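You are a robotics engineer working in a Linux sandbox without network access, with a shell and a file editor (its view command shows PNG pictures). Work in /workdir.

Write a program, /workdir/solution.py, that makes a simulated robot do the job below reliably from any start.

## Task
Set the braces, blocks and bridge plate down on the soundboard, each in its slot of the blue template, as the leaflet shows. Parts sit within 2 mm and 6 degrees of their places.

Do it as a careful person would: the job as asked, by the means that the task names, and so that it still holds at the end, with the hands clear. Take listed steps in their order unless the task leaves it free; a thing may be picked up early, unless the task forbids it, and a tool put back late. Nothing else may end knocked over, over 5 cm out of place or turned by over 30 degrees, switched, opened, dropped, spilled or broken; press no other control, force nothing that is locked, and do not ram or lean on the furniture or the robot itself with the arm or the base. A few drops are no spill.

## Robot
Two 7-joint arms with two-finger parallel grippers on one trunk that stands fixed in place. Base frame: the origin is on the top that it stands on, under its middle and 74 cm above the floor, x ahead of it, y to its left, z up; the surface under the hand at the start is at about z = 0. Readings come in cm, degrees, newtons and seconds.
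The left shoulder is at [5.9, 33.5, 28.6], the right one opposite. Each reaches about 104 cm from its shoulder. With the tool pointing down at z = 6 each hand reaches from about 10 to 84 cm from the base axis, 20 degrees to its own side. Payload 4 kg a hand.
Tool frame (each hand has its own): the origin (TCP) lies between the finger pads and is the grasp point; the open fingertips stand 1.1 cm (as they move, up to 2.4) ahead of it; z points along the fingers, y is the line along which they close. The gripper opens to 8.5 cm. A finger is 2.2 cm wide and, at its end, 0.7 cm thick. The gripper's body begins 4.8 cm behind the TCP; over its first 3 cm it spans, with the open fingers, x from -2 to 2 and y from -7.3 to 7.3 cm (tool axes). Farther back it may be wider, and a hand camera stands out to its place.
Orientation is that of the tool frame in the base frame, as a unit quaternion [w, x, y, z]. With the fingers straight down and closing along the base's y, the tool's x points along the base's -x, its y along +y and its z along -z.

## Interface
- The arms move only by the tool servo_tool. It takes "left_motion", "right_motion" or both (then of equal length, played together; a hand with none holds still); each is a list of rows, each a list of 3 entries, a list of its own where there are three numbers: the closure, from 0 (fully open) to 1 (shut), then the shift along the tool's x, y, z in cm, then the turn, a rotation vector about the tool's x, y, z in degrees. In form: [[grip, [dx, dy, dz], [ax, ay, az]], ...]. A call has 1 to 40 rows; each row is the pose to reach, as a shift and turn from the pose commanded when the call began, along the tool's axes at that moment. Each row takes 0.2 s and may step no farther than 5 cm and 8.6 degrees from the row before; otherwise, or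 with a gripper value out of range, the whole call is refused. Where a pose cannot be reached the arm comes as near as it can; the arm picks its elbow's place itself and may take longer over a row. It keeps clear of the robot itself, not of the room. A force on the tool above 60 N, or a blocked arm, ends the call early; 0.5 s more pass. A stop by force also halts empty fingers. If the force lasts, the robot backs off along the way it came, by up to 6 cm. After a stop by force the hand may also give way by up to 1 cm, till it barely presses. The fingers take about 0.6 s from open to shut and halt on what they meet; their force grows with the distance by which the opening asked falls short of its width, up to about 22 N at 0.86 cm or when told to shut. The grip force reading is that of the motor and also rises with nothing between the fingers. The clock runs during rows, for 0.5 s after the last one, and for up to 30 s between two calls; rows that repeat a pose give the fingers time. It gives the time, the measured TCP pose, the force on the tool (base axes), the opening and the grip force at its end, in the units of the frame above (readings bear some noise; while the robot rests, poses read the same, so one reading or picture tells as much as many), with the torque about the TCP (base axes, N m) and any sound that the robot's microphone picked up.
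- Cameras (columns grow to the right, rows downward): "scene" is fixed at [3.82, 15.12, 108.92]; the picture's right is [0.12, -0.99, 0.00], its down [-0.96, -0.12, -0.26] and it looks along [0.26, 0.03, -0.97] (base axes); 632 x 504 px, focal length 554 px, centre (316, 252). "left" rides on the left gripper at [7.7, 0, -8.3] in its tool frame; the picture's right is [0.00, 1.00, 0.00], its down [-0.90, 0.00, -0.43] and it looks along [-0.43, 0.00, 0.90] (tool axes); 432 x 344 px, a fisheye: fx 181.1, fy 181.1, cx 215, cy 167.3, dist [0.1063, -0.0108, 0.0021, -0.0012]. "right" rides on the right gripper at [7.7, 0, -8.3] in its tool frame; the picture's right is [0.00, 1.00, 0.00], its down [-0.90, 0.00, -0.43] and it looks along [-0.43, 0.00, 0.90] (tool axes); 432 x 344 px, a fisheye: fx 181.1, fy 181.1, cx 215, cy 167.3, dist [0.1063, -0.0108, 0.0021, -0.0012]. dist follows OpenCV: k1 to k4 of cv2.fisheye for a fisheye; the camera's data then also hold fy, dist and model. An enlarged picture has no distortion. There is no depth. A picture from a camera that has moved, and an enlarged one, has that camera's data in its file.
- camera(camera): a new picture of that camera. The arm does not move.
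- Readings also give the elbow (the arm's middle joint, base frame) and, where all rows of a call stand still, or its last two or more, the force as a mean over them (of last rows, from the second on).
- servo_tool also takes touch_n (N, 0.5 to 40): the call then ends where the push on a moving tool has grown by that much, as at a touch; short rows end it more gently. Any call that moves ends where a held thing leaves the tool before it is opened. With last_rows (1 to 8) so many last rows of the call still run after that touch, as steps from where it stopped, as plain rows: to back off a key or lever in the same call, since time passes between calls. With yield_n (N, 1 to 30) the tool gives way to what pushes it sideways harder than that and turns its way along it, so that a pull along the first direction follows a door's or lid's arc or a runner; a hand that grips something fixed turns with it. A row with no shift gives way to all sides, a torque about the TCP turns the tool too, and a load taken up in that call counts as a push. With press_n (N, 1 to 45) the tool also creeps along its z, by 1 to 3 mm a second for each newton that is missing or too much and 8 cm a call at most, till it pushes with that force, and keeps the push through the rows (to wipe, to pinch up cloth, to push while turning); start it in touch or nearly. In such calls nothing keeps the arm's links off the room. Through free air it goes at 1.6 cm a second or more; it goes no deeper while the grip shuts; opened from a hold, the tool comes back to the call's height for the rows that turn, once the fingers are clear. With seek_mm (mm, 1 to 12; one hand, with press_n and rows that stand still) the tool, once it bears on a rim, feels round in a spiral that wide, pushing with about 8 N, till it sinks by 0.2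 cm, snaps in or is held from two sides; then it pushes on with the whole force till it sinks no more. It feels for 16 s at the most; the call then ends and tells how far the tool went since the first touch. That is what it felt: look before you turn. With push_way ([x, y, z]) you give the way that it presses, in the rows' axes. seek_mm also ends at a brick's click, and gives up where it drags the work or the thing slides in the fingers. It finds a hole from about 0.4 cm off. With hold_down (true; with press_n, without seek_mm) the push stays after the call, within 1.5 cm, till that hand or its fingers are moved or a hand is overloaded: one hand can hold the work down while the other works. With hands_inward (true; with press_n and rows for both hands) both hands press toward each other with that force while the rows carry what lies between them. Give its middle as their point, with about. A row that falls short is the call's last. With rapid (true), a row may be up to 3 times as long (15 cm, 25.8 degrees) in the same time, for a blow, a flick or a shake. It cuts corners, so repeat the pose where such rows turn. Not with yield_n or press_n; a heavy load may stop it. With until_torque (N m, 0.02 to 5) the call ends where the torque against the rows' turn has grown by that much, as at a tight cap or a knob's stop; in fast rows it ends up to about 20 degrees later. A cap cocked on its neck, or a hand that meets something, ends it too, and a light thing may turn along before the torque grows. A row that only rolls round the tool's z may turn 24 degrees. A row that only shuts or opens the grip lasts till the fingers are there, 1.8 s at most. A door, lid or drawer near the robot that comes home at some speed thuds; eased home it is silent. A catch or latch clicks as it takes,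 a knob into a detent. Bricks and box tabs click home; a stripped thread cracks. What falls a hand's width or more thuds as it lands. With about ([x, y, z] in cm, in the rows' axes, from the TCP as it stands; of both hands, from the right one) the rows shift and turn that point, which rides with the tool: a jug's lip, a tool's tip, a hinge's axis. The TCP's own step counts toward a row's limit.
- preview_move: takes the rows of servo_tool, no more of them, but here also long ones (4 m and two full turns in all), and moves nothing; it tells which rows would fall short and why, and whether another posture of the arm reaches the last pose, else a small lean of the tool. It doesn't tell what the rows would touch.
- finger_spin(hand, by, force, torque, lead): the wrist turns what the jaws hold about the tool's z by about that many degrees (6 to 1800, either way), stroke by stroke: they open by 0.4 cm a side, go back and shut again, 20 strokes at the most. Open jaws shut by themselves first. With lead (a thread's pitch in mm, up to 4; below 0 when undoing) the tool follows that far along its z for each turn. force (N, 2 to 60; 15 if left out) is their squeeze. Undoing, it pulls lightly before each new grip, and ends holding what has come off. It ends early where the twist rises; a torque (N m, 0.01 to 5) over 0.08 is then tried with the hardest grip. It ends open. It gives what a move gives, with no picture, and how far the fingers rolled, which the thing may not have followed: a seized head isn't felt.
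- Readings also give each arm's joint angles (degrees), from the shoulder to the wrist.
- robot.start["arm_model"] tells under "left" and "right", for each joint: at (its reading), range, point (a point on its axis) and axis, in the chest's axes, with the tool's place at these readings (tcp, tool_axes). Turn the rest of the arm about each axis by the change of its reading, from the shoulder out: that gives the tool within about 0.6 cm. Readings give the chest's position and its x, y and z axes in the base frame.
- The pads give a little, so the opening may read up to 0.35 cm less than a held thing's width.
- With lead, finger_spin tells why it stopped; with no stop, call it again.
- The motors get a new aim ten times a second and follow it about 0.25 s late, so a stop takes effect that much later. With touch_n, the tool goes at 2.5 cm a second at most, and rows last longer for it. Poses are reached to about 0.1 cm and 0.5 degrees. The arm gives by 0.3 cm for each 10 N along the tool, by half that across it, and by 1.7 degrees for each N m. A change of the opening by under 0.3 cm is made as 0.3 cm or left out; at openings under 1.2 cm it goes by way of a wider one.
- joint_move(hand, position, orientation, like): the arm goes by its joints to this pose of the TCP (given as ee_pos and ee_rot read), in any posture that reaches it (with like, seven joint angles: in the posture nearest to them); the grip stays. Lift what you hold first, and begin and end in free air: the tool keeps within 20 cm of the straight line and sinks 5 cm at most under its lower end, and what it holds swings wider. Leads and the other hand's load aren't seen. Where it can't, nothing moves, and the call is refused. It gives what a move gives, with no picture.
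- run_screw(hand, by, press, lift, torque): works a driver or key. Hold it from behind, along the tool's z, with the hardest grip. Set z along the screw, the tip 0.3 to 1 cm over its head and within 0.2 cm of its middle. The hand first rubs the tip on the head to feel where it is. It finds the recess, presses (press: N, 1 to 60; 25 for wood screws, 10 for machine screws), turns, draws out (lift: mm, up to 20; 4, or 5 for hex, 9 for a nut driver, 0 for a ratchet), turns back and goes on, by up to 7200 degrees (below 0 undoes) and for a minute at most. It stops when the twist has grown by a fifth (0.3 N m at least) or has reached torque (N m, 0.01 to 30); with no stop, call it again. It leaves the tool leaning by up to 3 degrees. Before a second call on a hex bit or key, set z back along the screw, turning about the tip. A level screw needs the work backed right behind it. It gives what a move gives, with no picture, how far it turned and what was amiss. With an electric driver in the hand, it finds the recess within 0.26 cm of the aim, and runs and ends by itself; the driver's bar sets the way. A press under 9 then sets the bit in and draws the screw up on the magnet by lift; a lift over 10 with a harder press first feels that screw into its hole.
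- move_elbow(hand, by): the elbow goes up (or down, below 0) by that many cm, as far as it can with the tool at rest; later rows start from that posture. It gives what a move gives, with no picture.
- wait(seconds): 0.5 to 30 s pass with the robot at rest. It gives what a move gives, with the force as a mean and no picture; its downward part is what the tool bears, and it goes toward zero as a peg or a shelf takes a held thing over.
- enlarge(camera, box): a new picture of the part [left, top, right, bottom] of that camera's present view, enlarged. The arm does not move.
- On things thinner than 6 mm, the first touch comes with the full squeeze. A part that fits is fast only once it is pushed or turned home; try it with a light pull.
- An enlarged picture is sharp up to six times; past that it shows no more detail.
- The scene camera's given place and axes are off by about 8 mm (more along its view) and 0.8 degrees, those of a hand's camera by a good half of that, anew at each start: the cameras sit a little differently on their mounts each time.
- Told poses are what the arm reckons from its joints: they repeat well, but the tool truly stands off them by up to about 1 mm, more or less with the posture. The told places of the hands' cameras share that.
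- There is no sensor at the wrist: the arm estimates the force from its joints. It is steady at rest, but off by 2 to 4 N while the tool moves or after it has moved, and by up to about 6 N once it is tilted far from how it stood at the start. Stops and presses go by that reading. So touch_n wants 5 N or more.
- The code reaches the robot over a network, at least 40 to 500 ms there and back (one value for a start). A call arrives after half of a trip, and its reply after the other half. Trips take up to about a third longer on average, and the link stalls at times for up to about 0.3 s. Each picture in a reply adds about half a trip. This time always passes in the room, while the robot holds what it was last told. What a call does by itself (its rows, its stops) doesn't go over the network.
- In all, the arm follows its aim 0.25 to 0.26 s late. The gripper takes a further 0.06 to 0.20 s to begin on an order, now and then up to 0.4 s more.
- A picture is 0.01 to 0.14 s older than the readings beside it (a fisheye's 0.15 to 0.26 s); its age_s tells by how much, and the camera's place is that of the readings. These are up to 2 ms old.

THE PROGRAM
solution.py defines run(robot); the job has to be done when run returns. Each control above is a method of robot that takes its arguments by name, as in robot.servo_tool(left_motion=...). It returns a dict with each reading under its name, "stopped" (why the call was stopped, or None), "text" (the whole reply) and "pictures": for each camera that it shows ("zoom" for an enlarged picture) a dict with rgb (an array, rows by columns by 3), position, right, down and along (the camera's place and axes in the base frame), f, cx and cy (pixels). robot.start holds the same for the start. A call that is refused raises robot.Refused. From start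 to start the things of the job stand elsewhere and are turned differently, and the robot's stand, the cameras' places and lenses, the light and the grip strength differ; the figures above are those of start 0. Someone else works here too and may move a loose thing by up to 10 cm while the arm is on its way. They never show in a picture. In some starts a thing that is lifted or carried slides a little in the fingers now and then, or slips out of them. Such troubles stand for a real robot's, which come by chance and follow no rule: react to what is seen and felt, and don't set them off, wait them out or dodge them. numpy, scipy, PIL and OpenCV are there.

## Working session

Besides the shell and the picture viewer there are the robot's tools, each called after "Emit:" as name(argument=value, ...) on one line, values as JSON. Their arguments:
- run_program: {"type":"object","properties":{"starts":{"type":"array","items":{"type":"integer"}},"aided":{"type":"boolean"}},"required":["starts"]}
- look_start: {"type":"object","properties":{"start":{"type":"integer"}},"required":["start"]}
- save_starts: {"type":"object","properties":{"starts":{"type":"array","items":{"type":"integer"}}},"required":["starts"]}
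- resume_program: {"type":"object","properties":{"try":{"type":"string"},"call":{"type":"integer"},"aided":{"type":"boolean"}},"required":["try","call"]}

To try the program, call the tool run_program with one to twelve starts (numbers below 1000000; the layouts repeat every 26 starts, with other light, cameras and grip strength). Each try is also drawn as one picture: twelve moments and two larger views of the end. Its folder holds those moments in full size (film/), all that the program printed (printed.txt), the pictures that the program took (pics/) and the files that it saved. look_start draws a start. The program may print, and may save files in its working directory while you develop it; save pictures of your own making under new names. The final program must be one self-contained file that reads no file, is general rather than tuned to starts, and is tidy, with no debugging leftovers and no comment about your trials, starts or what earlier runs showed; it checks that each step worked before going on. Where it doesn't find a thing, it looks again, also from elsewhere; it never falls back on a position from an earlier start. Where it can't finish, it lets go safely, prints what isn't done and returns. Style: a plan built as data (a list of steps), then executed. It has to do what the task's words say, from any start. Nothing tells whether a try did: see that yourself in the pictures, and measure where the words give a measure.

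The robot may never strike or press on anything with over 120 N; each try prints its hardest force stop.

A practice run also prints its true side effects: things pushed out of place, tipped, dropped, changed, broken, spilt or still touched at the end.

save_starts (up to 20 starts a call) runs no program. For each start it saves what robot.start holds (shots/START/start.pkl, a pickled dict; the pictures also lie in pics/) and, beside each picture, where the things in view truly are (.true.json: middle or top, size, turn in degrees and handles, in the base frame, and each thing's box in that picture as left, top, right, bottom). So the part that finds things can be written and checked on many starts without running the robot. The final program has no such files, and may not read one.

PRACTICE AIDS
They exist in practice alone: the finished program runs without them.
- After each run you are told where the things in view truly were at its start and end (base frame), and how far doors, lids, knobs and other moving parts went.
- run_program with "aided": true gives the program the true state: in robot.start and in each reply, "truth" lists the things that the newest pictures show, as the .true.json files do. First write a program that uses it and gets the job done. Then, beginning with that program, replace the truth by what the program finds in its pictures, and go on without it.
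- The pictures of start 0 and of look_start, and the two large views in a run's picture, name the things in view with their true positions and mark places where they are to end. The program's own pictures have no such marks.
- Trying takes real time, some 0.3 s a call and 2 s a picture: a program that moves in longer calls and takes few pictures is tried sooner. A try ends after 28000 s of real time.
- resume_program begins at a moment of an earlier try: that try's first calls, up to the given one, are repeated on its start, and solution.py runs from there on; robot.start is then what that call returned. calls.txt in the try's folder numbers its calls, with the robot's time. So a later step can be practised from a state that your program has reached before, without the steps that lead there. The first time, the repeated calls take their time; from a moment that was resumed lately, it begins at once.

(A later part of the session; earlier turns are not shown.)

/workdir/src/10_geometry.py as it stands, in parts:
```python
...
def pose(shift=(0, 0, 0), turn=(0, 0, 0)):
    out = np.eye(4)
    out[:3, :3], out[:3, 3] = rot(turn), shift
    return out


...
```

Emit:
run_program(starts=[0,1,3,5], aided=true)

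```text
start 0: the program crashed; ended at 735 s after 504 calls; force stops 0; side effects: br tail block is still touched; picture: runs/015_start0/film.png
truly, at the start (base frame, cm): wide cross brace middle [54.9, 50.4, 0.8], turned -176.0 degrees; slim cross brace middle [47.1, 33.1, 0.8], turned 6.0 degrees; transverse bar middle [41.2, 28.7, 0.9], turned 5.0 degrees; long tone bar middle [36.9, 24.3, 0.7], turned -6.0 degrees; short tone bar middle [7.1, 46.7, 0.7], turned -133.0 degrees; short brace middle [51.7, 9.5, 0.7], turned 95.0 degrees; short brace middle [21.8, 30.3, 0.7], turned -173.0 degrees; short brace middle [25.2, 34.7, 0.7], turned -39.0 degrees; short brace middle [28.7, 46.5, 0.7], turned 26.0 degrees; short brace middle [32.5, 20.7, 0.7], turned 29.0 degrees; short brace middle [27.9, 30.7, 0.7], turned -22.0 degrees; neck block middle [52.8, 41.1, 2.5], turned 39.0 degrees; tail block middle [22.5, 21.7, 2.5], turned -53.0 degrees; bridge plate middle [37.7, 42.0, 1.1], turned -87.0 degrees; leaflet middle [64.6, 7.4, 13.3], turned -90.0 degrees; plate rest middle [37.7, 42.0, 0.4], turned -87.0 degrees
truly, at the end (base frame, cm): wide cross brace middle [54.9, 50.4, 0.8], turned -176.0 degrees; slim cross brace middle [34.1, 0.4, 2.2], turned 135.0 degrees; transverse bar middle [35.7, -12.1, 2.3], turned 0.0 degrees; long tone bar middle [36.2, 8.5, 2.2], turned 11.0 degrees; short tone bar middle [34.4, 11.3, 2.2], turned -168.0 degrees; short brace middle [39.9, -9.3, 2.1], turned 90.0 degrees; short brace middle [44.4, 3.5, 2.1], turned 135.0 degrees; short brace middle [29.7, 0.8, 2.1], turned -135.0 degrees; short brace middle [27.1, 3.5, 2.1], turned -135.0 degrees; short brace middle [31.6, -9.3, 2.1], turned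 90.0 degrees; short brace middle [41.7, 0.8, 2.1], turned -45.0 degrees; neck block middle [52.8, 41.1, 2.5], turned 39.0 degrees; tail block middle [34.1, 12.6, 9.5], turned -90.0 degrees; bridge plate middle [35.7, 4.2, 1.7], turned -90.0 degrees; leaflet middle [64.6, 7.4, 13.3], turned -90.0 degrees; cream coil middle [29.5, -28.2, 0.7], turned -90.0 degrees
neck block 2
Trying again: the left arm refused a move: it found no way there; nothing moved.
Trying again: the left arm refused a move: it found no way there; nothing moved.
Trying again: the left arm refused a move: it found no way there; nothing moved.
Trying again: the left arm refused a move: it found no way there; nothing moved.
Trying again: the left arm refused a move: it found no way there; nothing moved.
Trying again: the left arm refused a move: it found no way there; nothing moved.
[504 288s] end
Traceback (most recent call last):
  File "solution.py", line 990, in swing
    reply = self.robot.joint_move(
  File "solution.py", line 1589, in f
    self.last = out = getattr(self.r, n)(**k)
                      ~~~~~~~~~~~~~~~~~~^^^^^
Refused: it found no way there; nothing moved

During handling of the above exception, another exception occurred:

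Traceback (most recent call last):
  File "solution.py", line 1636, in run
    _rest(*_resumed(robot)) if RESUME else _run(robot)
                                           ~~~~^^^^^^^
  File "solution.py", line 1562, in run
    job.recover()
    ~~~~~~~~~~~^^
  File "solution.py", line 1536, in recover
    self.set_down(hand, reach)
    ~~~~~~~~~~~~~^^^^^^^^^^^^^
  File "solution.py", line 1395, in set_down
    self.carry(hand, reach)
    ~~~~~~~~~~^^^^^^^^^^^^^
  File "solution.py", line 1390, in carry
    if not self.travel(hand, reach.angles, reach.hover):
           ~~~~~~~~~~~^^^^^^^^^^^^^^^^^^^^^^^^^^^^^^^^^
  File "solution.py", line 1212, in travel
    hand.swing(stop, goal if stop is angles and goal is not None else hand.chain.forward(stop)[0])
    ~~~~~~~~~~^^^^^^^^^^^^^^^^^^^^^^^^^^^^^^^^^^^^^^^^^^^^^^^^^^^^^^^^^^^^^^^^^^^^^^^^^^^^^^^^^^^^
  File "solution.py", line 994, in swing
    raise Trouble(f"the {self.name} arm refused a move: {refusal}")
<run_path>.Trouble: the left arm refused a move: it found no way there; nothing moved

start 1: the program ran to its end; ended at 2048 s after 1410 calls; force stops 0; side effects: none; picture: runs/015_start1/film.png
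truly, at the start (base frame, cm): wide cross brace middle [45.8, 25.9, 0.8], turned 4.0 degrees; slim cross brace middle [48.0, 38.9, 0.8], turned 170.0 degrees; transverse bar middle [43.2, 19.5, 0.9], turned 1.0 degrees; long tone bar middle [45.8, 15.9, 0.7], turned -1.0 degrees; short tone bar middle [22.5, 31.7, 0.7], turned -140.0 degrees; short brace middle [46.9, 22.2, 0.7], turned 171.0 degrees; short brace middle [6.0, 17.3, 0.7], turned 147.0 degrees; short brace middle [23.8, 12.6, 0.7], turned 11.0 degrees; short brace middle [33.0, 12.2, 0.7], turned 137.0 degrees; short brace middle [43.6, 11.3, 0.7], turned 113.0 degrees; short brace middle [25.9, 22.2, 0.7], turned -137.0 degrees; neck block middle [6.7, 24.5, 2.5], turned -76.0 degrees; tail block middle [31.5, 17.6, 2.5], turned -75.0 degrees; bridge plate middle [46.2, 30.6, 1.1], turned -92.0 degrees; plate rest middle [46.2, 30.6, 0.4], turned -92.0 degrees; leaflet middle [64.5, -1.1, 13.3], turned -90.0 degrees
truly, at the end (base frame, cm): wide cross brace middle [34.1, -9.6, 2.2], turned -45.0 degrees; slim cross brace middle [37.4, -9.6, 2.2], turned -135.0 degrees; transverse bar middle [35.8, -22.1, 2.3], turned 0.0 degrees; long tone bar middle [36.2, -1.5, 2.2], turned 12.0 degrees; short tone bar middle [34.4, 1.3, 2.2], turned -168.0 degrees; short brace middle [44.4, -6.4, 2.1], turned 135.0 degrees; short brace middle [27.0, -6.5, 2.1], turned 45.0 degrees; short brace middle [41.7, -9.2, 2.1], turned -45.0 degrees; short brace middle [31.6, -19.3, 2.1], turned 90.0 degrees; short brace middle [39.9, -19.3, 2.1], turned 90.0 degrees; short brace middle [29.7, -9.2, 2.1], turned -135.0 degrees; neck block middle [35.7, -25.3, 4.0], turned 90.0 degrees; tail block middle [35.6,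 4.7, 4.0], turned -90.0 degrees; bridge plate middle [35.7, -5.8, 1.7], turned -90.0 degrees; cream coil middle [29.5, -38.2, 0.7], turned -90.0 degrees; black coil middle [23.9, -38.2, 0.7], turned -90.0 degrees
17.57  0.  ] -164.4 right cost 0.0 lean [-0.  0.] x 0.0 open 2.8 to [35.65  4.6   1.45] -179.9
[1310 722s]    again [0.4 0.  0. ] mm [ 0.    0.   -0.95] deg
[1314 723s]    again [ 0.4 -0.3  0. ] mm [ 0.    0.   -0.03] deg
[1320 725s]    settled [ 0.3 -0.3  0.6] mm [-0.01  0.11  0.06] deg
[1324 727s]    took w=1.39
[1329 729s]    template [-0.   1.8 -0.3] mm [0.   0.   0.01] deg
[1329 729s]    held [-1.6 -0.1  0. ] mm [-0.    0.   -0.07] deg
[1334 731s]    settled [ 0.6 -0.4 -0.8] mm [-0.34 -0.   -0.09] deg
[1335 732s]     servo_tool {'touch_n': 5} STOP stopped in row 5 (right hand): the force on the tool changed by as much as was asked; the commanded pose now lies on the row's line, as far along as the tool got 
[1335 732s]    insert True [ 0.1  0.  -0.1] mm [-0.34 -0.    0.02] deg dz 0.1 [2.9 0.  0.8]
[1340 734s]    template [0.5 1.6 0.9] mm [ 0.    0.   -0.16] deg
[1340 734s]    seated? True
[1340 734s] STEP 13 neck block 4
[1348 742s] take neck block [ 6.79 24.4   0.  ] -166.7 left cost 5.5 lean [-52.   0.] x 2.0 open 4.0 to [11. 18.  0.] 0.0
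[1350 743s]    again [ 1.8 -0.2  0. ] mm [0.   0.   0.74] deg
[1354 744s]    again [-0.3 -0.7  0. ] mm [ 0.    0.   -0.26] deg
[1360 746s]    settled [0.3 0.2 0.1] mm [ 0.04 -0.15  0.04] deg
[1364 748s]    took w=2.58
[1370 755s]     servo_tool {'touch_n': 5} STOP stopped in row 9 (left hand): the force on the tool changed by as much as was asked; the commanded pose now lies on the row's line, as far along as the tool got 
[1377 759s] take neck block [11. 18.  0.] 0.0 right cost 0.0 lean [-0.  0.] x 0.0 open 4.0 to [ 35.68 -25.34   1.45] 0.1
[1379 760s]    again [ 0.3 -0.5  0. ] mm [0.   0.   0.08] deg
[1383 762s]    again [-0.4  0.2  0. ] mm [ 0.    0.   -0.12] deg
[1389 763s]    settled [-0.5  0.6  0.6] mm [-0.34  0.23 -0.04] deg
[1393 765s]    took w=2.58
[1399 769s]    template [0.5 1.  0.2] mm [ 0.    0.   -0.17] deg
[1399 769s]    held [-0.4 -0.5 -0.2] mm [ 0. -0. -0.] deg
[1404 770s]    settled [ 0.5 -0.2  0.4] mm [ 0.46 -0.11 -0.23] deg
[1405 771s]     servo_tool {'touch_n': 5} STOP stopped in row 5 (right hand): the force on the tool changed by as much as was asked; the commanded pose now lies on the row's line, as far along as the tool got 
[1405 771s]    insert True [-0.1  0.2  0.3] mm [ 0.46 -0.11 -0.23] deg dz -0.3 [ 1.7 -2.9  0.7]
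[1410 773s]    template [0.9 1.1 0.5] mm [ 0.    0.   -0.15] deg
[1410 773s]    seated? True
Not done: ['long tone bar', 'short tone bar', 'transverse bar']
[1410 774s] end

start 3: the program ran to its end; ended at 4069 s after 2662 calls; force stops 0; side effects: none; picture: runs/015_start3/film.png
truly, at the start (base frame, cm): wide cross brace middle [35.2, 26.4, 0.8], turned 4.0 degrees; slim cross brace middle [39.7, 23.1, 0.8], turned 0.0 degrees; transverse bar middle [39.5, 17.9, 0.9], turned 0.0 degrees; long tone bar middle [37.3, 12.2, 0.7], turned 17.0 degrees; short tone bar middle [16.6, 39.5, 0.7], turned -30.0 degrees; short brace middle [23.9, 31.8, 0.7], turned -123.0 degrees; short brace middle [56.8, 32.3, 0.7], turned 150.0 degrees; short brace middle [18.2, 11.6, 0.7], turned 155.0 degrees; short brace middle [50.7, 7.7, 0.7], turned 148.0 degrees; short brace middle [33.0, 40.5, 0.7], turned -37.0 degrees; short brace middle [56.2, 36.7, 0.7], turned -104.0 degrees; neck block middle [11.2, 1.7, 2.5], turned 87.0 degrees; tail block middle [5.3, 20.6, 2.5], turned 105.0 degrees; bridge plate middle [40.3, 32.7, 1.1], turned -94.0 degrees; plate rest middle [40.3, 32.7, 0.4], turned -94.0 degrees; leaflet middle [64.1, 2.3, 13.3], turned -90.0 degrees
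truly, at the end (base frame, cm): wide cross brace middle [34.1, -9.5, 2.2], turned -45.0 degrees; slim cross brace middle [17.1, 11.9, 0.8], turned -90.0 degrees; transverse bar middle [35.7, -22.1, 2.3], turned 0.0 degrees; long tone bar middle [36.3, -1.5, 2.2], turned 11.0 degrees; short tone bar middle [34.3, 1.3, 2.2], turned -168.0 degrees; short brace middle [31.5, -19.3, 2.1], turned -90.0 degrees; short brace middle [44.4, -6.5, 2.1], turned 135.0 degrees; short brace middle [39.9, -19.2, 2.1], turned -90.0 degrees; short brace middle [50.8, 7.8, 0.7], turned 142.0 degrees; short brace middle [29.7, -9.2, 2.1], turned -135.0 degrees; short brace middle [41.7, -9.2, 2.1], turned -45.0 degrees; neck block middle [35.7, -25.3, 4.0], turned 90.0 degrees; tail block middle [35.7, 4.7, 4.0], turned -90.0 degrees; bridge plate middle [43.4, 29.7, 0.3], turned 91.0 degrees; cream coil middle [29.5, -38.2, 0.7], turned -90.0 degrees; black coil middle [23.9, -38.2, 0.7], turned -90.0 degrees
64 1393s]    settled [-0.  -0.7  0.1] mm [ 0.05 -0.18  0.06] deg
[2568 1394s]    took w=1.40
[2573 1397s]    template None
[2577 1398s]    template None
[2581 1399s]    template None
Trying again: the tail block does not show in the hand.
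[2586 1406s]     servo_tool {'touch_n': 5} STOP stopped in row 8 (right hand): the force on the tool changed by as much as was asked; the commanded pose now lies on the row's line, as far along as the tool got 
[2590 1407s] take tail block [ 5. 15.  0.] 0.0 right cost 0.0 lean [0. 0.] x -0.0 open 2.8 to [35.75  4.63  1.45] -0.1
[2592 1408s]    again [1.1 0.5 0. ] mm [ 0.    0.   -0.08] deg
[2596 1409s]    again [0. 0. 0.] mm [0.   0.   0.11] deg
[2602 1410s]    settled [ 0.2 -0.5 -0. ] mm [ 0.34 -0.23 -0.08] deg
[2606 1412s]    took w=1.40
[2611 1415s]    template None
[2615 1416s]    template [ 0.6 -0.1  1. ] mm [ 0.    0.   -0.07] deg
[2615 1416s]    held [ 0.1  0.2 -0.1] mm [0.   0.   0.01] deg
[2620 1418s]    settled [-0.3 -0.3 -0.4] mm [-0.23  0.12 -0.17] deg
[2621 1419s]     servo_tool {'touch_n': 5} STOP stopped in row 5 (right hand): the force on the tool changed by as much as was asked; the commanded pose now lies on the row's line, as far along as the tool got 
[2621 1419s]    insert True [-0.5  0.3 -0.2] mm [-0.23  0.12 -0.17] deg dz 0.2 [1.3 0.3 1.5]
[2626 1421s]    template [0.1 0.4 1.1] mm [ 0.   0.  -0.1] deg
[2626 1421s]    seated? True
[2626 1421s] STEP 13 neck block 8
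[2629 1423s] take neck block [11.22  1.67  0.  ] 177.2 right cost 2.0 lean [12.  0.] x -0.1 open 4.0 to [ 35.71 -25.31   1.45] 179.9
[2631 1423s]    again [-0.4  0.7  0. ] mm [ 0.    0.   -0.57] deg
[2635 1425s]    again [-0.2 -0.1  0. ] mm [ 0.    0.   -0.03] deg
[2641 1426s]    settled [0.2 0.2 0.7] mm [-0.25 -0.05 -0.1 ] deg
[2645 1427s]    took w=2.60
[2651 1431s]    template [ 0.6 -0.2  0.4] mm [0.   0.   0.16] deg
[2651 1431s]    held [-0.2  0.2 -0.1] mm [-0.   -0.   -0.07] deg
[2656 1432s]    settled [-0.2  0.6  0.6] mm [-0.31 -0.17  0.18] deg
[2657 1433s]     servo_tool {'touch_n': 5} STOP stopped in row 5 (right hand): the force on the tool changed by as much as was asked; the commanded pose now lies on the row's line, as far along as the tool got 
[2657 1433s]    insert True [-0.9  0.   0.4] mm [-0.21 -0.06  0.05] deg dz -0.2 [ 2.2  2.4 -0.7]
[2662 1434s]    template [0.7 0.1 0.4] mm [0.   0.   0.06] deg
[2662 1434s]    seated? True
Not done: ['bridge plate', 'short brace', 'wide cross brace', 'slim cross brace']
[2662 1434s] end

start 5: the program ran to its end; ended at 2282 s after 1425 calls; force stops 0; side effects: none; picture: runs/015_start5/film.png
truly, at the start (base frame, cm): wide cross brace middle [42.4, 27.7, 0.8], turned 4.0 degrees; slim cross brace middle [27.7, 22.3, 0.8], turned 0.0 degrees; transverse bar middle [40.2, 19.4, 0.9], turned 0.0 degrees; long tone bar middle [45.6, 13.5, 0.7], turned -9.0 degrees; short tone bar middle [12.4, 15.7, 0.7], turned -18.0 degrees; short brace middle [49.3, 9.1, 0.7], turned -19.0 degrees; short brace middle [21.2, 18.9, 0.7], turned 5.0 degrees; short brace middle [19.6, 32.3, 0.7], turned -96.0 degrees; short brace middle [26.2, 35.6, 0.7], turned -103.0 degrees; short brace middle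 [17.2, -2.2, 0.7], turned -158.0 degrees; short brace middle [23.4, 28.1, 0.7], turned 141.0 degrees; neck block middle [58.6, 31.6, 2.5], turned 137.0 degrees; tail block middle [34.5, 12.5, 2.5], turned -179.0 degrees; bridge plate middle [45.0, 35.6, 1.1], turned -106.0 degrees; leaflet middle [64.2, 3.0, 13.3], turned -90.0 degrees; plate rest middle [45.0, 35.6, 0.4], turned -106.0 degrees
truly, at the end (base frame, cm): wide cross brace middle [34.1, -9.6, 2.2], turned -45.0 degrees; slim cross brace middle [37.2, -9.6, 2.2], turned -135.0 degrees; transverse bar middle [35.8, -22.1, 2.3], turned 0.0 degrees; long tone bar middle [36.2, -1.5, 2.2], turned 11.0 degrees; short tone bar middle [34.4, 1.3, 2.2], turned 11.0 degrees; short brace middle [27.0, -6.5, 2.1], turned 46.0 degrees; short brace middle [31.5, -19.2, 2.1], turned 90.0 degrees; short brace middle [29.7, -9.2, 2.1], turned -135.0 degrees; short brace middle [44.4, -6.4, 2.1], turned -45.0 degrees; short brace middle [39.9, -19.3, 2.1], turned -90.0 degrees; short brace middle [41.7, -9.2, 2.1], turned 135.0 degrees; neck block middle [35.8, -25.3, 4.0], turned 90.0 degrees; tail block middle [35.7, 4.6, 4.0], turned 90.0 degrees; bridge plate middle [35.7, -5.7, 1.7], turned -90.0 degrees; cream coil middle [29.5, -38.2, 0.7], turned -90.0 degrees; black coil middle [23.9, -38.2, 0.7], turned -90.0 degrees
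 tool changed by as much as was asked; the commanded pose now lies on the row's line, as far along as the tool got 
[1340 741s]    insert True [ 0.4 -0.5 -0. ] mm [-0.    0.12 -0.07] deg dz 0.0 [-0.9 -0.5  0.7]
[1345 743s]    template [-0.1 -0.3  0.4] mm [0.   0.   0.04] deg
[1345 743s]    seated? True
[1345 743s] STEP 12 tail block 3
[1347 745s] take tail block [34.44 12.41  0.  ] -90.6 right cost 0.0 lean [0. 0.] x -0.0 open 2.8 to [35.75  4.62  1.45] 180.0
[1349 745s]    again [-0.8  0.8  0. ] mm [0.   0.   1.49] deg
[1353 747s]    again [-0.1 -0.1  0. ] mm [0.   0.   0.02] deg
[1359 748s]    settled [-0.1  1.2  0.2] mm [-0.49 -0.   -0.02] deg
[1363 750s]    took w=1.41
[1368 754s]    template None
[1372 756s]    template [ 0.2 -0.3  0.2] mm [0.   0.   0.07] deg
[1372 756s]    held [ 0.7  0.3 -0.1] mm [0.   0.   0.04] deg
[1377 757s]    settled [ 0.  -0.   0.3] mm [ 0.11  0.12 -0.11] deg
[1378 758s]     servo_tool {'touch_n': 5} STOP stopped in row 4 (right hand): the force on the tool changed by as much as was asked; the commanded pose now lies on the row's line, as far along as the tool got 
[1379 762s]     servo_tool {'press_n': 6, 'seek_mm': 3} STOP stopped in row 1 (right hand): it sank and bears again, or is held from two sides; the commanded pose is now the measured one 
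[1379 762s]    insert True [-1.3  0.7  0. ] mm [ 0.11  0.23 -0.11] deg dz -0.0 [-0.4  0.  -0.1]
[1384 764s]    template [ 0.2 -0.5  0. ] mm [0.   0.   0.06] deg
[1384 764s]    seated? True
[1384 764s] STEP 13 neck block 2
[1389 767s] take neck block [58.65 31.61  0.  ] -133.0 left cost 0.0 lean [0. 0.] x -0.0 open 4.0 to [ 35.74 -25.31   1.45] 180.0
[1391 768s]    again [0.4 0.3 0. ] mm [0.   0.   0.06] deg
[1395 769s]    again [ 0.1 -0.3  0. ] mm [0.   0.   0.14] deg
[1401 771s]    settled [ 0.  -0.2  0. ] mm [0.   0.   0.14] deg
[1405 772s]    took w=2.59
[1412 778s]    template [-0.1  0.   0.6] mm [ 0.    0.   -0.07] deg
[1412 778s]    held [ 0.1  0.2 -0.1] mm [ 0.   0.  -0.2] deg
[1417 780s]    settled [ 0.2 -0.2  0.5] mm [ 0.23  0.12 -0.12] deg
[1418 781s]     servo_tool {'touch_n': 5} STOP stopped in row 5 (left hand): the force on the tool changed by as much as was asked; the commanded pose now lies on the row's line, as far along as the tool got 
[1418 781s]    insert True [ 0.4 -0.1 -0.1] mm [-0.    0.   -0.12] deg dz 0.1 [0.  0.7 1.5]
[1425 785s]    template [ 0.1 -0.2  0.5] mm [0.  0.  0.2] deg
[1425 785s]    seated? True
Not done: ['slim cross brace']
[1425 785s] end
```

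```bash
cd /workdir; cat > dev/v.sh <<'EOF'
grep -v "again \[\|settled\|took\|the force on the tool changed\|template \[\|seated? True" /workdir/runs/$1*/printed.txt | sed 's/servo_tool//; s/STOP stopped in row//; s/; the commanded pose.*//' | cut -c1-${2:-150}
EOF
sh dev/v.sh 015_start0 | head -120
```

```text
[13 13s] calibrated right True [ 0.4  -0.35  0.27] [-0.58 -0.3  -0.53] [35.75 -1.22  1.85] -90.1 6
[26 24s] calibrated left True [-0.15  0.09  0.15] [0.24 0.11 0.49] [35.73 -1.23  1.85] -90.0 8
[38 29s] STEP 0 bridge plate 14
[40 31s] take bridge plate [37.74 42.04  0.8 ] 2.5 left cost 0.0 lean [-0.  0.] x 0.0 open 3.8 to [35.74  4.17  1.83] -0.0
[62 42s]    held [ 0.4 -0.1 -0.2] mm [ 0.   -0.    0.04] deg
[68 44s]    insert True [-0.1  0.5  0.9] mm [0.57 0.12 0.12] deg dz -0.9 [-0.8  1.7  3.1]
[76 47s] STEP 1 short brace 13
[78 48s] take short brace [51.75  9.17  0.  ] 95.1 left cost 0.0 lean [-0.  0.] x 0.0 open 2.0 to [39.89 -9.3   1.45] 90.0
[99 59s]    held [ 0.7 -0.2 -0.1] mm [ 0.   -0.   -0.14] deg
[105 61s]    insert True [-0.9  0.4  1. ] mm [-0.32 -0.16  0.28] deg dz -1.0 [-1.6 -0.1  5.6]
[110 64s] STEP 2 short brace 12
[113 65s] take short brace [32.23 20.28  0.  ] -146.1 left cost 0.0 lean [0. 0.] x -0.0 open 2.0 to [31.57 -9.29  1.45] -90.0
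[134 77s]    held [-0.   0.1 -0.1] mm [0.   0.   0.02] deg
[140 79s]    insert True [-1.2  0.2  1.2] mm [-0.24  0.41 -0.01] deg dz -1.2 [-0.3 -1.1  5.2]
[145 82s] STEP 3 short brace 11
[148 83s] take short brace [28.   30.53  0.  ] 163.5 left cost 1.2 lean [12. -0.] x -0.1 open 2.0 to [41.73  0.79  1.45] 135.0
[170 95s]    held [ 0.2  0.  -0.1] mm [-0.   -0.    0.03] deg
[176 97s]    insert True [-0.7 -0.3  0.7] mm [ 0.04 -0.22  0.06] deg dz -0.9 [-1.3 -1.2  5.1]
[181 99s] STEP 4 short brace 10
[184 101s] take short brace [21.81 30.3   0.  ] -173.3 left cost 2.2 lean [22. -0.] x -0.3 open 2.0 to [44.43  3.49  1.45] 135.0
[206 114s]    held [-0.   0.  -0.1] mm [ 0. -0.  0.] deg
[212 116s]    insert True [-1.   0.5  0.7] mm [0.04 0.28 0.51] deg dz -1.0 [-1.9  0.8  7. ]
[217 119s] STEP 5 short brace 9
[220 121s] take short brace [25.3  34.67  0.  ] 140.5 left cost 2.2 lean [22. -0.] x -0.3 open 2.0 to [29.75  0.79  1.45] 45.0
[241 133s]    held [-0.1 -0.5 -0.1] mm [-0.   -0.   -0.22] deg
[247 135s]    insert True [-1.   0.5  1.5] mm [ 0.09  0.13 -0.25] deg dz -1.8 [ 0.  -0.5  1.9]
[252 138s] STEP 6 short brace 8
[255 139s] take short brace [28.65 46.45  0.  ] -153.5 left cost 0.0 lean [-0.  0.] x 0.0 open 2.0 to [27.04  3.5   1.45] 45.0
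[277 154s]    held [-0.1 -0.1  0. ] mm [-0.    0.    0.05] deg
[283 156s]    insert True [ 0.3 -0.   0.8] mm [-0.23 -0.34 -0.27] deg dz -0.8 [0.3 0.8 6.1]
[288 158s] STEP 7 wide cross brace 7
[292 160s] notch [('wide cross brace', '[54.95 50.43  0.  ] -176.3')]
[294 161s] take wide cross brace [47.08 33.04  0.  ] -173.5 left cost 0.0 lean [0. 0.] x -0.0 open 2.3 to [34.14  0.37  1.45] -45.0
[316 172s]    held [ 0.2  0.3 -0.2] mm [-0.   -0.    0.64] deg
[322 175s]    insert True [-0.3 -0.  -0. ] mm [-0.32  0.13 -0.28] deg dz 0.0 [-1.6 -0.2  2.6]
[327 177s] STEP 8 slim cross brace 6
Trying again: the slim cross brace is not to be seen.
Trying again: the slim cross brace is not to be seen.
Trying again: the slim cross brace is not to be seen.
Trying again: the slim cross brace is not to be seen.
Trying again: the slim cross brace is not to be seen.
Trying again: the slim cross brace is not to be seen.
[327 177s] STEP 9 long tone bar 6
[329 179s] take long tone bar [36.93 24.31  0.  ] 173.6 left cost 0.0 lean [0. 0.] x -0.0 open 2.0 to [36.24  8.48  1.45] -168.7
[350 192s]    held [-0.2 -0.3  0. ] mm [-0.    0.   -0.44] deg
[356 194s]    insert True [0.1 0.4 1.1] mm [-0.24  0.09  0.13] deg dz -1.1 [ 0.2 -1.3  2.1]
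[361 196s] STEP 10 short tone bar 5
[366 203s] take short tone bar [ 7.06 46.66  0.  ] 46.4 left cost 12.5 lean [ 47. -22.] x -1.4 open 2.0 to [23. 42.  0.] 180.0
[392 225s] take short tone bar [23. 42.  0.] 180.0 left cost 1.9 lean [12. -0.] x -1.6 open 2.0 to [34.44 11.28  1.45] 11.5
[414 240s]    held [ 0.1 -0.1  0.1] mm [-0.   -0.   -0.18] deg
[420 243s]    insert True [0.2 0.2 2. ] mm [-0.2   0.1   0.08] deg dz -1.9 [0.4 1.6 5.1]
[425 245s] STEP 11 transverse bar 4
[427 246s] take transverse bar [41.15 28.65  0.  ] -175.2 left cost 0.0 lean [0. 0.] x -0.0 open 2.3 to [ 35.73 -12.15   1.45] 180.0
[448 254s]    held [-0.2 -0.1  0.1] mm [-0.    0.   -0.33] deg
[455 264s]      {'press_n': 6, 'seek_mm': 3}  1 (left hand): it sank and bears again, or is held from two sides
[455 264s]    insert True [-0.5 -0.7  0.5] mm [-0.35  0.46  0.32] deg dz -0.5 [-1.5 -0.6  2.8]
[460 265s] STEP 12 tail block 3
[462 269s] take tail block [22.48 21.64  0.  ] -141.2 left cost 2.2 lean [22. -0.] x -0.3 open 2.8 to [35.74 14.58  1.45] 180.0
[483 280s]    template None
[487 281s]    template None
[491 283s]    template None
Trying again: the tail block does not show in the hand.
Trying again: the left arm refused a move: it found no way there; nothing moved.
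Trying again: the left arm refused a move: it found no way there; nothing moved.
Trying again: the left arm refused a move: it found no way there; nothing moved.
Trying again: the left arm refused a move: it found no way there; nothing moved.
Trying again: the left arm refused a move: it found no way there; nothing moved.
[497 285s] STEP 13 neck block 2
Trying again: the left arm refused a move: it found no way there; nothing moved.
Trying again: the left arm refused a move: it found no way there; nothing moved.
Trying again: the left arm refused a move: it found no way there; nothing moved.
Trying again: the left arm refused a move: it found no way there; nothing moved.
Trying again: the left arm refused a move: it found no way there; nothing moved.
Trying again: the left arm refused a move: it found no way there; nothing moved.
[504 288s] end
Traceback (most recent call last):
  File "solution.py", line 990, in swing
    reply = self.robot.joint_move(
  File "solution.py", line 1589, in f
    self.last = out = getattr(self.r, n)(**k)
                      ~~~~~~~~~~~~~~~~~~^^^^^
Refused: it found no way there; nothing moved

During handling of the above exception, another exception occurred:

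Traceback (most recent call last):
  File "solution.py", line 1636, in run
    _rest(*_resumed(robot)) if RESUME else _run(robot)
                                           ~~~~^^^^^^^
  File "solution.py", line 1562, in run
    job.recover()
    ~~~~~~~~~~~^^
  File "solution.py", line 1536, in recover
    self.set_down(hand, reach)
    ~~~~~~~~~~~~~^^^^^^^^^^^^^
  File "solution.py", line 1395, in set_down
    self.carry(hand, reach)
    ~~~~~~~~~~^^^^^^^^^^^^^
  File "solution.py", line 1390, in carry
    if not self.travel(hand, reach.angles, reach.hover):
           ~~~~~~~~~~~^^^^^^^^^^^^^^^^^^^^^^^^^^^^^^^^^
  File "solution.py", line 1212, in travel
    hand.swing(stop, goal if stop is angles and goal is not None else hand.chain.forward(stop)[0])
    ~~~~~~~~~~^^^^^^^^^^^^^^^^^^^^^^^^^^^^^^^^^^^^^^^^^^^^^^^^^^^^^^^^^^^^^^^^^^^^^^^^^^^^^^^^^^^^
  File "solution.py", line 994, in swing
    raise Trouble(f"the {self.name} arm refused a move: {refusal}")
<run_path>.Trouble: the left arm refused a move: it found no way there; nothing moved
```

```bash
cd /workdir; sh dev/v.sh 015_start1 125 | grep -v "held \[\|insert True" | head -120
```

```text
[14 15s] calibrated right True [ 0.4  -0.23 -0.08] [-0.21 -0.3   0.09] [ 35.78 -11.3    1.85] -90.1 5
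[28 26s] calibrated left True [-0.04 -0.25  0.19] [ 0.09  0.25 -0.25] [ 35.67 -11.22   1.85] -89.9 7
[193 115s] STEP 0 bridge plate 13
[198 118s] take bridge plate [46.06 30.62  0.8 ] -2.7 left cost 0.0 lean [-0.  0.] x 0.0 open 3.8 to [35.66 -5.81  1.83] 0.1
[233 134s] STEP 1 short brace 12
[235 136s] take short brace [43.48 11.42  0.  ] 115.9 left cost 0.0 lean [0. 0.] x -0.0 open 2.0 to [ 39.83 -19.28   1.45] 90
[267 151s] STEP 2 short brace 11
[270 153s] take short brace [33.24 12.42  0.  ] 134.1 left cost 0.0 lean [0. 0.] x -0.0 open 2.0 to [ 31.51 -19.28   1.45] 90
[303 167s] STEP 3 short brace 10
[306 168s] take short brace [23.82 12.84  0.  ] -169.7 left cost 0.0 lean [0. 0.] x -0.0 open 2.0 to [41.65 -9.19  1.45] 135.
[339 182s] STEP 4 short brace 9
[341 183s] take short brace [46.84 21.98  0.  ] 170.0 left cost 0.0 lean [0. 0.] x -0.0 open 1.6 to [44.35 -6.48  1.45] 135.1
Trying again: the fingers met something at the short brace.
[356 189s] take short brace [46.86 22.17  0.  ] 170.4 left cost 0.0 lean [0. 0.] x -0.0 open 2.0 to [44.35 -6.48  1.45] 135.1
Trying again: the fingers met something at the short brace.
[370 197s] take short brace [46.85 22.17  0.  ] 171.1 left cost 0.0 lean [-0.  0.] x 0.0 open 2.0 to [44.35 -6.48  1.45] 135.
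[402 212s] STEP 5 short brace 8
[406 217s] take short brace [25.66 22.16  0.  ] 41.2 left cost 1.2 lean [-12.   0.] x 0.1 open 2.0 to [29.67 -9.2   1.45] 45.
Trying again: there is no room for the fingers at the short brace.
[410 219s] take short brace [25.87 22.22  0.  ] 43.0 left cost 1.4 lean [-12.   0.] x 0.6 open 2.0 to [29.67 -9.2   1.45] 45.
[442 233s] STEP 6 short brace 7
[447 238s] take short brace [ 5.93 17.49  0.  ] 146.2 right cost 0.0 lean [0. 0.] x -0.0 open 2.0 to [26.97 -6.5   1.45] 45.1
[479 251s] STEP 7 wide cross brace 6
[483 255s] notch [('slim cross brace', '[47.96 38.95  0.  ] 170.2')]
[486 256s] notch [('wide cross brace', '[45.72 25.96  0.  ] 3.9'), ('slim cross brace', '[47.78 38.99  0.  ] 170.0')]
[488 257s] take wide cross brace [45.72 25.96  0.  ] 3.9 left cost 0.0 lean [-0.  0.] x 0.0 open 2.3 to [34.06 -9.62  1.45] -
[517 275s]      {'press_n': 6, 'seek_mm': 3}  1 (left hand): it sank and bears again, or is held from two sides
[522 278s] STEP 8 slim cross brace 5
[524 282s] take slim cross brace [47.94 38.91  0.  ] 170.0 left cost 5.5 lean [  0. -12.] x -3.0 open 2.0999999999999996 to [
[547 291s] take slim cross brace [29. 24.  0.] -135.0 left cost 0.8 lean [0. 0.] x -1.5 open 2.0999999999999996 to [37.26 -9.
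[576 313s]      {'press_n': 6, 'seek_mm': 3} STOP None 
[581 315s] STEP 9 long tone bar 4
[584 317s] take long tone bar [45.71 15.65  0.  ] 179.7 left cost 0.0 lean [0. 0.] x -0.0 open 2.0 to [36.16 -1.51  1.45] -16
[616 330s]    seated? False
[619 331s]    seated? False
[622 331s]    seated? False
Trying again: the long tone bar does not sit in its slot.
Trying again: there is no way to take the long tone bar.
Trying again: there is no way to take the long tone bar.
Trying again: there is no way to take the long tone bar.
Trying again: there is no way to take the long tone bar.
Trying again: there is no way to take the long tone bar.
[677 384s] STEP 10 short tone bar 7
[681 390s] take short tone bar [22.13 31.59  0.  ] -140.6 right cost 0.0 lean [-0.  0.] x 0.0 open 2.0 to [34.35  1.29  1.45]
[714 404s]    seated? False
[717 405s]    seated? False
[720 406s]    seated? False
Trying again: the short tone bar does not sit in its slot.
Trying again: there is no way to take the short tone bar.
Trying again: there is no way to take the short tone bar.
Trying again: there is no way to take the short tone bar.
Trying again: there is no way to take the short tone bar.
Trying again: there is no way to take the short tone bar.
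[793 452s] STEP 11 transverse bar 4
[797 455s] take transverse bar [43.03 18.91  0.  ] -179.4 right cost 0.0 lean [0. 0.] x -0.0 open 2.3 to [ 35.68 -22.13   1.4
[830 470s]    seated? False
[833 471s]    seated? False
[836 472s]    seated? False
Trying again: the transverse bar does not sit in its slot.
Trying again: there is no way to take the transverse bar.
[1069 597s] take transverse bar [ 29.47 -53.76   0.  ] 86.3 right cost 0.0 lean [0. 0.] x -0.0 open 2.3 to [ 35.68 -22.13   1
Trying again: the transverse bar is not where it was.
[1088 607s] take transverse bar [ 24.45 -53.53   0.  ] 83.3 left cost 5.0 lean [-42.   0.] x -0.4 open 1.6 to [ 35.68 -22.13 
Trying again: the fingers met something at the transverse bar.
Trying again: there is no way to take the transverse bar.
[1297 716s] take transverse bar [ 24.92 -53.58   0.  ] 84.7 right cost 0.0 lean [-0.  0.] x 0.0 open 2.3 to [ 35.68 -22.13   
Trying again: the transverse bar is not where it was.
[1303 718s] STEP 12 tail block 5
[1308 721s] take tail block [31.6  17.57  0.  ] -164.4 right cost 0.0 lean [-0.  0.] x 0.0 open 2.8 to [35.65  4.6   1.45] -1
[1340 734s] STEP 13 neck block 4
[1348 742s] take neck block [ 6.79 24.4   0.  ] -166.7 left cost 5.5 lean [-52.   0.] x 2.0 open 4.0 to [11. 18.  0.] 0.0
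[1377 759s] take neck block [11. 18.  0.] 0.0 right cost 0.0 lean [-0.  0.] x 0.0 open 4.0 to [ 35.68 -25.34   1.45] 0.1
Not done: ['long tone bar', 'short tone bar', 'transverse bar']
[1410 774s] end
```

```bash
cd /workdir; sh dev/v.sh 015_start5 125 | grep -v "held \[\|insert True" | head -90
```

```text
[15 14s] calibrated right True [0.05 0.56 0.89] [ 0.02 -0.37 -0.01] [ 35.71 -11.19   1.85] -90.0 5
[29 25s] calibrated left True [-0.2   0.51 -0.16] [ 0.25 -0.25 -0.06] [ 35.75 -11.19   1.85] -90.0 6
[38 30s] STEP 0 bridge plate 14
[40 33s] take bridge plate [45.27 35.61  0.8 ] -15.5 left cost 0.0 lean [-0.  0.] x 0.0 open 3.8 to [35.75 -5.79  1.83] -0.0
[76 49s] STEP 1 short brace 13
[78 50s] take short brace [17.28 -2.35  0.  ] -156.0 left cost 0.0 lean [0. 0.] x -0.0 open 2.0 to [ 39.9  -19.26   1.45] -90
[111 66s] STEP 2 short brace 12
[114 69s] take short brace [21.34 18.78  0.  ] -173.0 left cost 1.2 lean [12. -0.] x -0.1 open 2.0 to [ 31.58 -19.25   1.45] 
[147 86s] STEP 3 short brace 11
[150 90s] take short brace [23.43 28.08  0.  ] 140.9 left cost 2.2 lean [22. -0.] x -0.3 open 2.0 to [41.74 -9.17  1.45] 135.
[183 104s] STEP 4 short brace 10
[189 111s] take short brace [26.23 35.55  0.  ] 76.0 right cost 0.0 lean [0. 0.] x -0.0 open 2.0 to [44.44 -6.47  1.45] 135.0
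[222 128s] STEP 5 short brace 9
[224 130s] take short brace [19.62 32.28  0.  ] 84.0 right cost 0.0 lean [-0.  0.] x 0.0 open 2.0 to [29.76 -9.17  1.45] 45.0
[257 147s] STEP 6 short brace 8
[260 150s] take short brace [49.38  8.9   0.  ] 161.2 right cost 3.0 lean [0. 0.] x -0.0 open 4.8 to [47. 24.  0.] 0.0
[286 169s] take short brace [47. 24.  0.] 0.0 left cost 0.0 lean [-0.  0.] x 0.0 open 2.0 to [27.06 -6.46  1.45] -135.0
[315 185s]      {'press_n': 6, 'seek_mm': 3}  1 (left hand): it sank and bears again, or is held from two sides
[320 187s] STEP 7 wide cross brace 7
[323 191s] notch [('slim cross brace', '[28.   22.36  0.  ] -0.3')]
[326 192s] notch [('slim cross brace', '[27.74 22.4   0.  ] -0.4'), ('wide cross brace', '[42.5  27.79  0.  ] 3.7')]
[328 194s] take wide cross brace [42.5  27.79  0.  ] 3.7 left cost 0.0 lean [0. 0.] x -0.0 open 2.3 to [34.15 -9.59  1.45] -4
[361 210s] STEP 8 slim cross brace 6
[363 214s] take slim cross brace [27.74 22.3   0.  ] -0.5 left cost 1.2 lean [-12.   0.] x 0.1 open 2.0999999999999996 to [37
[392 237s]      {'press_n': 6, 'seek_mm': 3}  1 (left hand): it sank and bears again, or is held from two sides
[398 239s]    seated? False
[401 240s]    seated? False
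[404 241s]    seated? False
Trying again: the slim cross brace does not sit in its slot.
Trying again: the slim cross brace is not to be seen.
Trying again: the slim cross brace is not to be seen.
Trying again: the slim cross brace is not to be seen.
Trying again: the slim cross brace is not to be seen.
Trying again: the slim cross brace is not to be seen.
[1240 696s] STEP 9 long tone bar 6
[1244 698s] take long tone bar [45.65 13.48  0.  ] 171.0 right cost 0.0 lean [0. 0.] x -0.0 open 2.0 to [36.25 -1.48  1.45] -
[1276 712s] STEP 10 short tone bar 5
[1278 713s] take short tone bar [12.37 15.77  0.  ] 162.2 right cost 0.0 lean [0. 0.] x -0.0 open 2.0 to [34.45  1.32  1.45] 
[1310 728s] STEP 11 transverse bar 4
[1312 730s] take transverse bar [40.21 19.4   0.  ] -179.7 right cost 0.0 lean [0. 0.] x -0.0 open 2.3 to [ 35.74 -22.11   1.
[1345 743s] STEP 12 tail block 3
[1347 745s] take tail block [34.44 12.41  0.  ] -90.6 right cost 0.0 lean [0. 0.] x -0.0 open 2.8 to [35.75  4.62  1.45] 180.
[1368 754s]    template None
[1379 762s]      {'press_n': 6, 'seek_mm': 3}  1 (right hand): it sank and bears again, or is held from two sides
[1384 764s] STEP 13 neck block 2
[1389 767s] take neck block [58.65 31.61  0.  ] -133.0 left cost 0.0 lean [0. 0.] x -0.0 open 4.0 to [ 35.74 -25.31   1.45] 1
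Not done: ['slim cross brace']
[1425 785s] end
```

```bash
cd /workdir; sh dev/v.sh 015_start3 125 | grep -v "held \[\|insert True" | head -110
```

```text
[15 14s] calibrated right True [-0.08 -0.16 -0.16] [-0.17 -0.33 -0.17] [ 35.75 -11.24   1.85] -90.0 2
[29 25s] calibrated left True [ 0.15 -0.05  0.08] [ 0.16  0.13 -0.16] [ 35.73 -11.19   1.85] -90.1 3
[130 78s] STEP 0 bridge plate 16
[133 79s] take bridge plate [40.56 32.84  0.8 ] -1.9 left cost 0.0 lean [-0.  0.] x 0.0 open 3.8 to [35.74 -5.78  1.83] -0.1
[150 85s]     joint_move {'hand': 'left', 'position': [43.48386025456305, 14.380810218239752, 9.644091847723509]} STOP stoppe
Trying again: the bridge plate slipped out of the fingers.
[155 89s] take bridge plate [43.27 29.94  0.8 ] 177.7 left cost 0.0 lean [0. 0.] x -0.0 open 3.8 to [35.74 -5.78  1.83] -0.1
Trying again: the fingers missed the bridge plate.
[177 97s] take bridge plate [43.07 29.75  0.8 ] -178.6 left cost 0.0 lean [0. 0.] x -0.0 open 3.8 to [35.74 -5.78  1.83] -0.1
Trying again: the fingers missed the bridge plate.
[199 106s] take bridge plate [43.05 29.74  0.8 ] -179.2 left cost 0.0 lean [-0.  0.] x 0.0 open 3.8 to [35.74 -5.78  1.83] -0
Trying again: the fingers missed the bridge plate.
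[221 115s] take bridge plate [43.51 29.67  0.8 ] -178.3 left cost 0.8 lean [-0.  0.] x -1.5 open 3.8 to [35.74 -5.78  1.83] -
Trying again: the fingers missed the bridge plate.
[243 123s] take bridge plate [43.58 29.69  0.8 ] -179.3 left cost 0.8 lean [-0.  0.] x -1.5 open 3.8 to [35.74 -5.78  1.83] -
Trying again: the fingers missed the bridge plate.
[259 128s] STEP 1 short brace 16
[263 131s] take short brace [18.05 11.39  0.  ] 156.2 left cost 0.2 lean [0. 0.] x -0.5 open 2.0 to [ 39.88 -19.25   1.45] -9
[296 149s] STEP 2 short brace 15
[301 153s] take short brace [23.85 31.8   0.  ] 56.9 right cost 0.0 lean [-0.  0.] x 0.0 open 2.0 to [ 31.56 -19.24   1.45] 8
[334 167s] STEP 3 short brace 14
[338 170s] take short brace [56.86 32.27  0.  ] 149.9 left cost 0.0 lean [0. 0.] x -0.0 open 2.0 to [41.72 -9.17  1.45] 134.9
[354 176s]      {}  5 (left hand): the held thing left the tool
Trying again: the short brace slipped out of the fingers.
[356 178s] take short brace [56.13 36.79  0.  ] 75.6 left cost 0.0 lean [0. 0.] x -0.0 open 2.0 to [41.72 -9.17  1.45] 134.9
[385 197s]      {'press_n': 6, 'seek_mm': 3}  1 (left hand): it sank and bears again, or is held from two sides
[390 199s] STEP 4 short brace 13
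[393 201s] take short brace [56.84 32.4   0.  ] 152.8 left cost 0.0 lean [0. 0.] x -0.0 open 2.0 to [44.43 -6.47  1.45] 134.9
[423 219s]      {'press_n': 6, 'seek_mm': 3}  1 (left hand): it sank and bears again, or is held from two sides
[424 226s]      {'press_n': 6, 'seek_mm': 3}  1 (left hand): it sank and bears again, or is held from two sides
[429 228s] STEP 5 short brace 12
[431 231s] take short brace [33.09 40.58  0.  ] 144.7 left cost 4.2 lean [42. -0.] x -1.1 open 2.0 to [29.74 -9.15  1.45] 44.
[464 245s] STEP 6 short brace 11
[466 248s] take short brace [50.59  7.57  0.  ] 143.5 left cost 3.0 lean [0. 0.] x -0.0 open 4.8 to [47. 12.  0.] 45.0
Trying again: there is no room for the fingers at the short brace.
[470 250s] take short brace [50.69  7.7   0.  ] 148.1 left cost 2.5 lean [-22.   0.] x -0.2 open 1.2999999999999998 to [27.04
[486 256s]      {}  5 (left hand): the held thing left the tool
Trying again: the short brace slipped out of the fingers.
[488 259s] take short brace [38.5  32.88  0.  ] 86.8 left cost 3.0 lean [0. 0.] x -0.0 open 4.8 to [32. 33.  0.] 0.0
[511 270s] take short brace [32. 33.  0.] 0.0 left cost 0.0 lean [-0.  0.] x 0.0 open 2.0 to [27.04 -6.45  1.45] -135.1
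Trying again: the fingers missed the short brace.
[533 279s] take short brace [31.77 33.09  0.  ] -179.6 left cost 0.0 lean [0. 0.] x -0.0 open 2.0 to [27.04 -6.45  1.45] 44.9
Trying again: the fingers missed the short brace.
[555 286s] take short brace [31.72 33.07  0.  ] 178.2 left cost 0.0 lean [0. 0.] x -0.0 open 2.0 to [27.04 -6.45  1.45] 44.9
Trying again: the fingers missed the short brace.
[571 291s] STEP 7 wide cross brace 10
[575 292s] notch [('slim cross brace', '[39.76 23.22  0.  ] -0.1')]
[578 293s] notch [('slim cross brace', '[39.72 23.19  0.  ] -0.1'), ('wide cross brace', '[35.25 25.88  0.  ] 0.9')]
[580 294s] take wide cross brace [35.25 25.88  0.  ] 0.9 left cost 0.0 lean [-0.  0.] x 0.0 open 2.3 to [34.13 -9.58  1.45] -
[608 310s]      {'press_n': 6, 'seek_mm': 3}  1 (left hand): it sank and bears again, or is held from two sides
[613 312s]    seated? False
[616 313s]    seated? False
[619 314s]    seated? False
Trying again: the wide cross brace does not sit in its slot.
[769 396s] notch [('slim cross brace', '[39.71 23.16  0.  ] 0.4')]
Trying again: the wide cross brace is not to be seen.
[919 478s] notch [('slim cross brace', '[39.73 23.16  0.  ] 0.2')]
Trying again: the wide cross brace is not to be seen.
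[1073 564s] notch [('slim cross brace', '[39.72 23.15  0.  ] 0.4')]
Trying again: the wide cross brace is not to be seen.
[1222 649s] notch [('slim cross brace', '[39.71 23.17  0.  ] 0.2')]
Trying again: the wide cross brace is not to be seen.
[1372 733s] notch [('slim cross brace', '[39.63 23.18  0.  ] 0.2')]
Trying again: the wide cross brace is not to be seen.
[1372 733s] STEP 8 slim cross brace 13
[1524 818s] notch [('slim cross brace', '[39.67 23.15  0.  ] 0.2')]
[1526 819s] take slim cross brace [39.67 23.15  0.  ] 0.2 left cost 0.0 lean [-0.  0.] x 0.0 open 2.0999999999999996 to [37.3
Trying again: the slim cross brace is not where it was.
[1678 894s] notch [('slim cross brace', '[39.71 23.12  0.  ] 0.3')]
[1680 894s] take slim cross brace [39.71 23.12  0.  ] 0.3 left cost 0.0 lean [-0.  0.] x 0.0 open 2.0999999999999996 to [37.3
Trying again: the slim cross brace is not where it was.
[1832 970s] notch [('slim cross brace', '[39.72 23.17  0.  ] 0.2')]
[1834 972s] take slim cross brace [39.72 23.17  0.  ] 0.2 left cost 0.0 lean [0. 0.] x -0.0 open 2.0999999999999996 to [37.33
Trying again: the slim cross brace is not where it was.
[1986 1039s] notch [('slim cross brace', '[39.72 23.13  0.  ] 0.2')]
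[1988 1041s] take slim cross brace [39.72 23.13  0.  ] 0.2 left cost 0.0 lean [0. 0.] x -0.0 open 2.0999999999999996 to [37.3
Trying again: the slim cross brace is not where it was.
[2140 1108s] notch [('slim cross brace', '[39.73 23.18  0.  ] 0.3')]
[2142 1109s] take slim cross brace [39.73 23.18  0.  ] 0.3 left cost 0.8 lean [-0.  0.] x 1.5 open 2.0999999999999996 to [37.
[2170 1124s]      {'press_n': 6, 'seek_mm': 3}  1 (left hand): it sank and bears again, or is held from two sides
[2171 1133s]      {'press_n': 6, 'seek_mm': 3}  1 (left hand): it sank and bears again, or is held from two sides
[2172 1137s]      {'press_n': 6, 'seek_mm': 3}  1 (left hand): it sank and bears again, or is held from two sides
[2172 1137s]    insert False [ 0.3 -7.9 -9.3] mm [ 1.61  0.3  -1.52] deg dz 9.3 [-1.2 -0.4  1.4]
[2184 1147s]      {'press_n': 6, 'seek_mm': 3}  1 (left hand): it sank and bears again, or is held from two sides
[2185 1153s]      {'press_n': 6, 'seek_mm': 3}  1 (left hand): it sank and bears again, or is held from two sides
[2186 1159s]      {'press_n': 6, 'seek_mm': 3} STOP None 
[2186 1159s]    insert False [  1.9  -4.9 -11.3] mm [-0.11 -0.04  1.33] deg dz 11.3 [1.8 2.8 6.2]
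[2198 1164s]      {'press_n': 6, 'seek_mm': 3}  1 (left hand): it sank and bears again, or is held from two sides
[2199 1167s]      {'press_n': 6, 'seek_mm': 3}  1 (left hand): it sank and bears again, or is held from two sides
[2200 1172s]      {'press_n': 6, 'seek_mm': 3}  1 (left hand): it sank and bears again, or is held from two sides
[2200 1172s]    insert False [ -2.7  -3.4 -10.3] mm [0.78 0.89 0.22] deg dz 10.4 [-1.4 -2.1  1.6]
Trying again: the slim cross brace does not go into its slot.
[2357 1254s] take slim cross brace [16.86 11.74  0.  ] -90.7 left cost 0.8 lean [-0.  0.] x 1.5 open 2.0999999999999996 to [3
[2386 1269s]      {'press_n': 6, 'seek_mm': 3}  1 (left hand): it sank and bears again, or is held from two sides
[2387 1275s]      {'press_n': 6, 'seek_mm': 3}  1 (left hand): it sank and bears again, or is held from two sides
[2388 1286s]      {'press_n': 6, 'seek_mm': 3} STOP None 
[2388 1286s]    insert False [-1.5  3.6 -9. ] mm [-0.79  0.42  3.97] deg dz 9.0 [-7.4  1.4  7. ]
[2400 1296s]      {'press_n': 6, 'seek_mm': 3}  1 (left hand): it sank and bears again, or is held from two sides
[2401 1306s]      {'press_n': 6, 'seek_mm': 3} STOP None 
[2402 1310s]      {'press_n': 6, 'seek_mm': 3}  1 (left hand): it sank and bears again, or is held from two sides
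[2402 1310s]    insert False [ 7.7  2.3 -9. ] mm [ 1.08  0.08 -0.37] deg dz 9.0 [ 0.7 -2.6  0.3]
[2414 1318s]      {'press_n': 6, 'seek_mm': 3}  1 (left hand): it sank and bears again, or is held from two sides
[2415 1328s]      {'press_n': 6, 'seek_mm': 3} STOP None 
[2416 1333s]      {'press_n': 6, 'seek_mm': 3}  1 (left hand): it sank and bears again, or is held from two sides
[2416 1333s]    insert False [-2.6  5.4 -9.6] mm [0.36 1.28 1.34] deg dz 9.7 [ 0.5 -0.3  1.5]
Trying again: the slim cross brace does not go into its slot.
[2417 1333s] STEP 9 long tone bar 12
[2426 1338s] take long tone bar [37.13 12.15  0.  ] -163.1 left cost 0.0 lean [0. 0.] x -0.0 open 2.0 to [36.25 -1.48  1.45] 
[2458 1349s] STEP 10 short tone bar 12
[2462 1352s] take short tone bar [ 28.59 -38.12   0.  ] 89.2 right cost 1.9 lean [12. -0.] x -1.6 open 2.0 to [34.45  1.33  1
```

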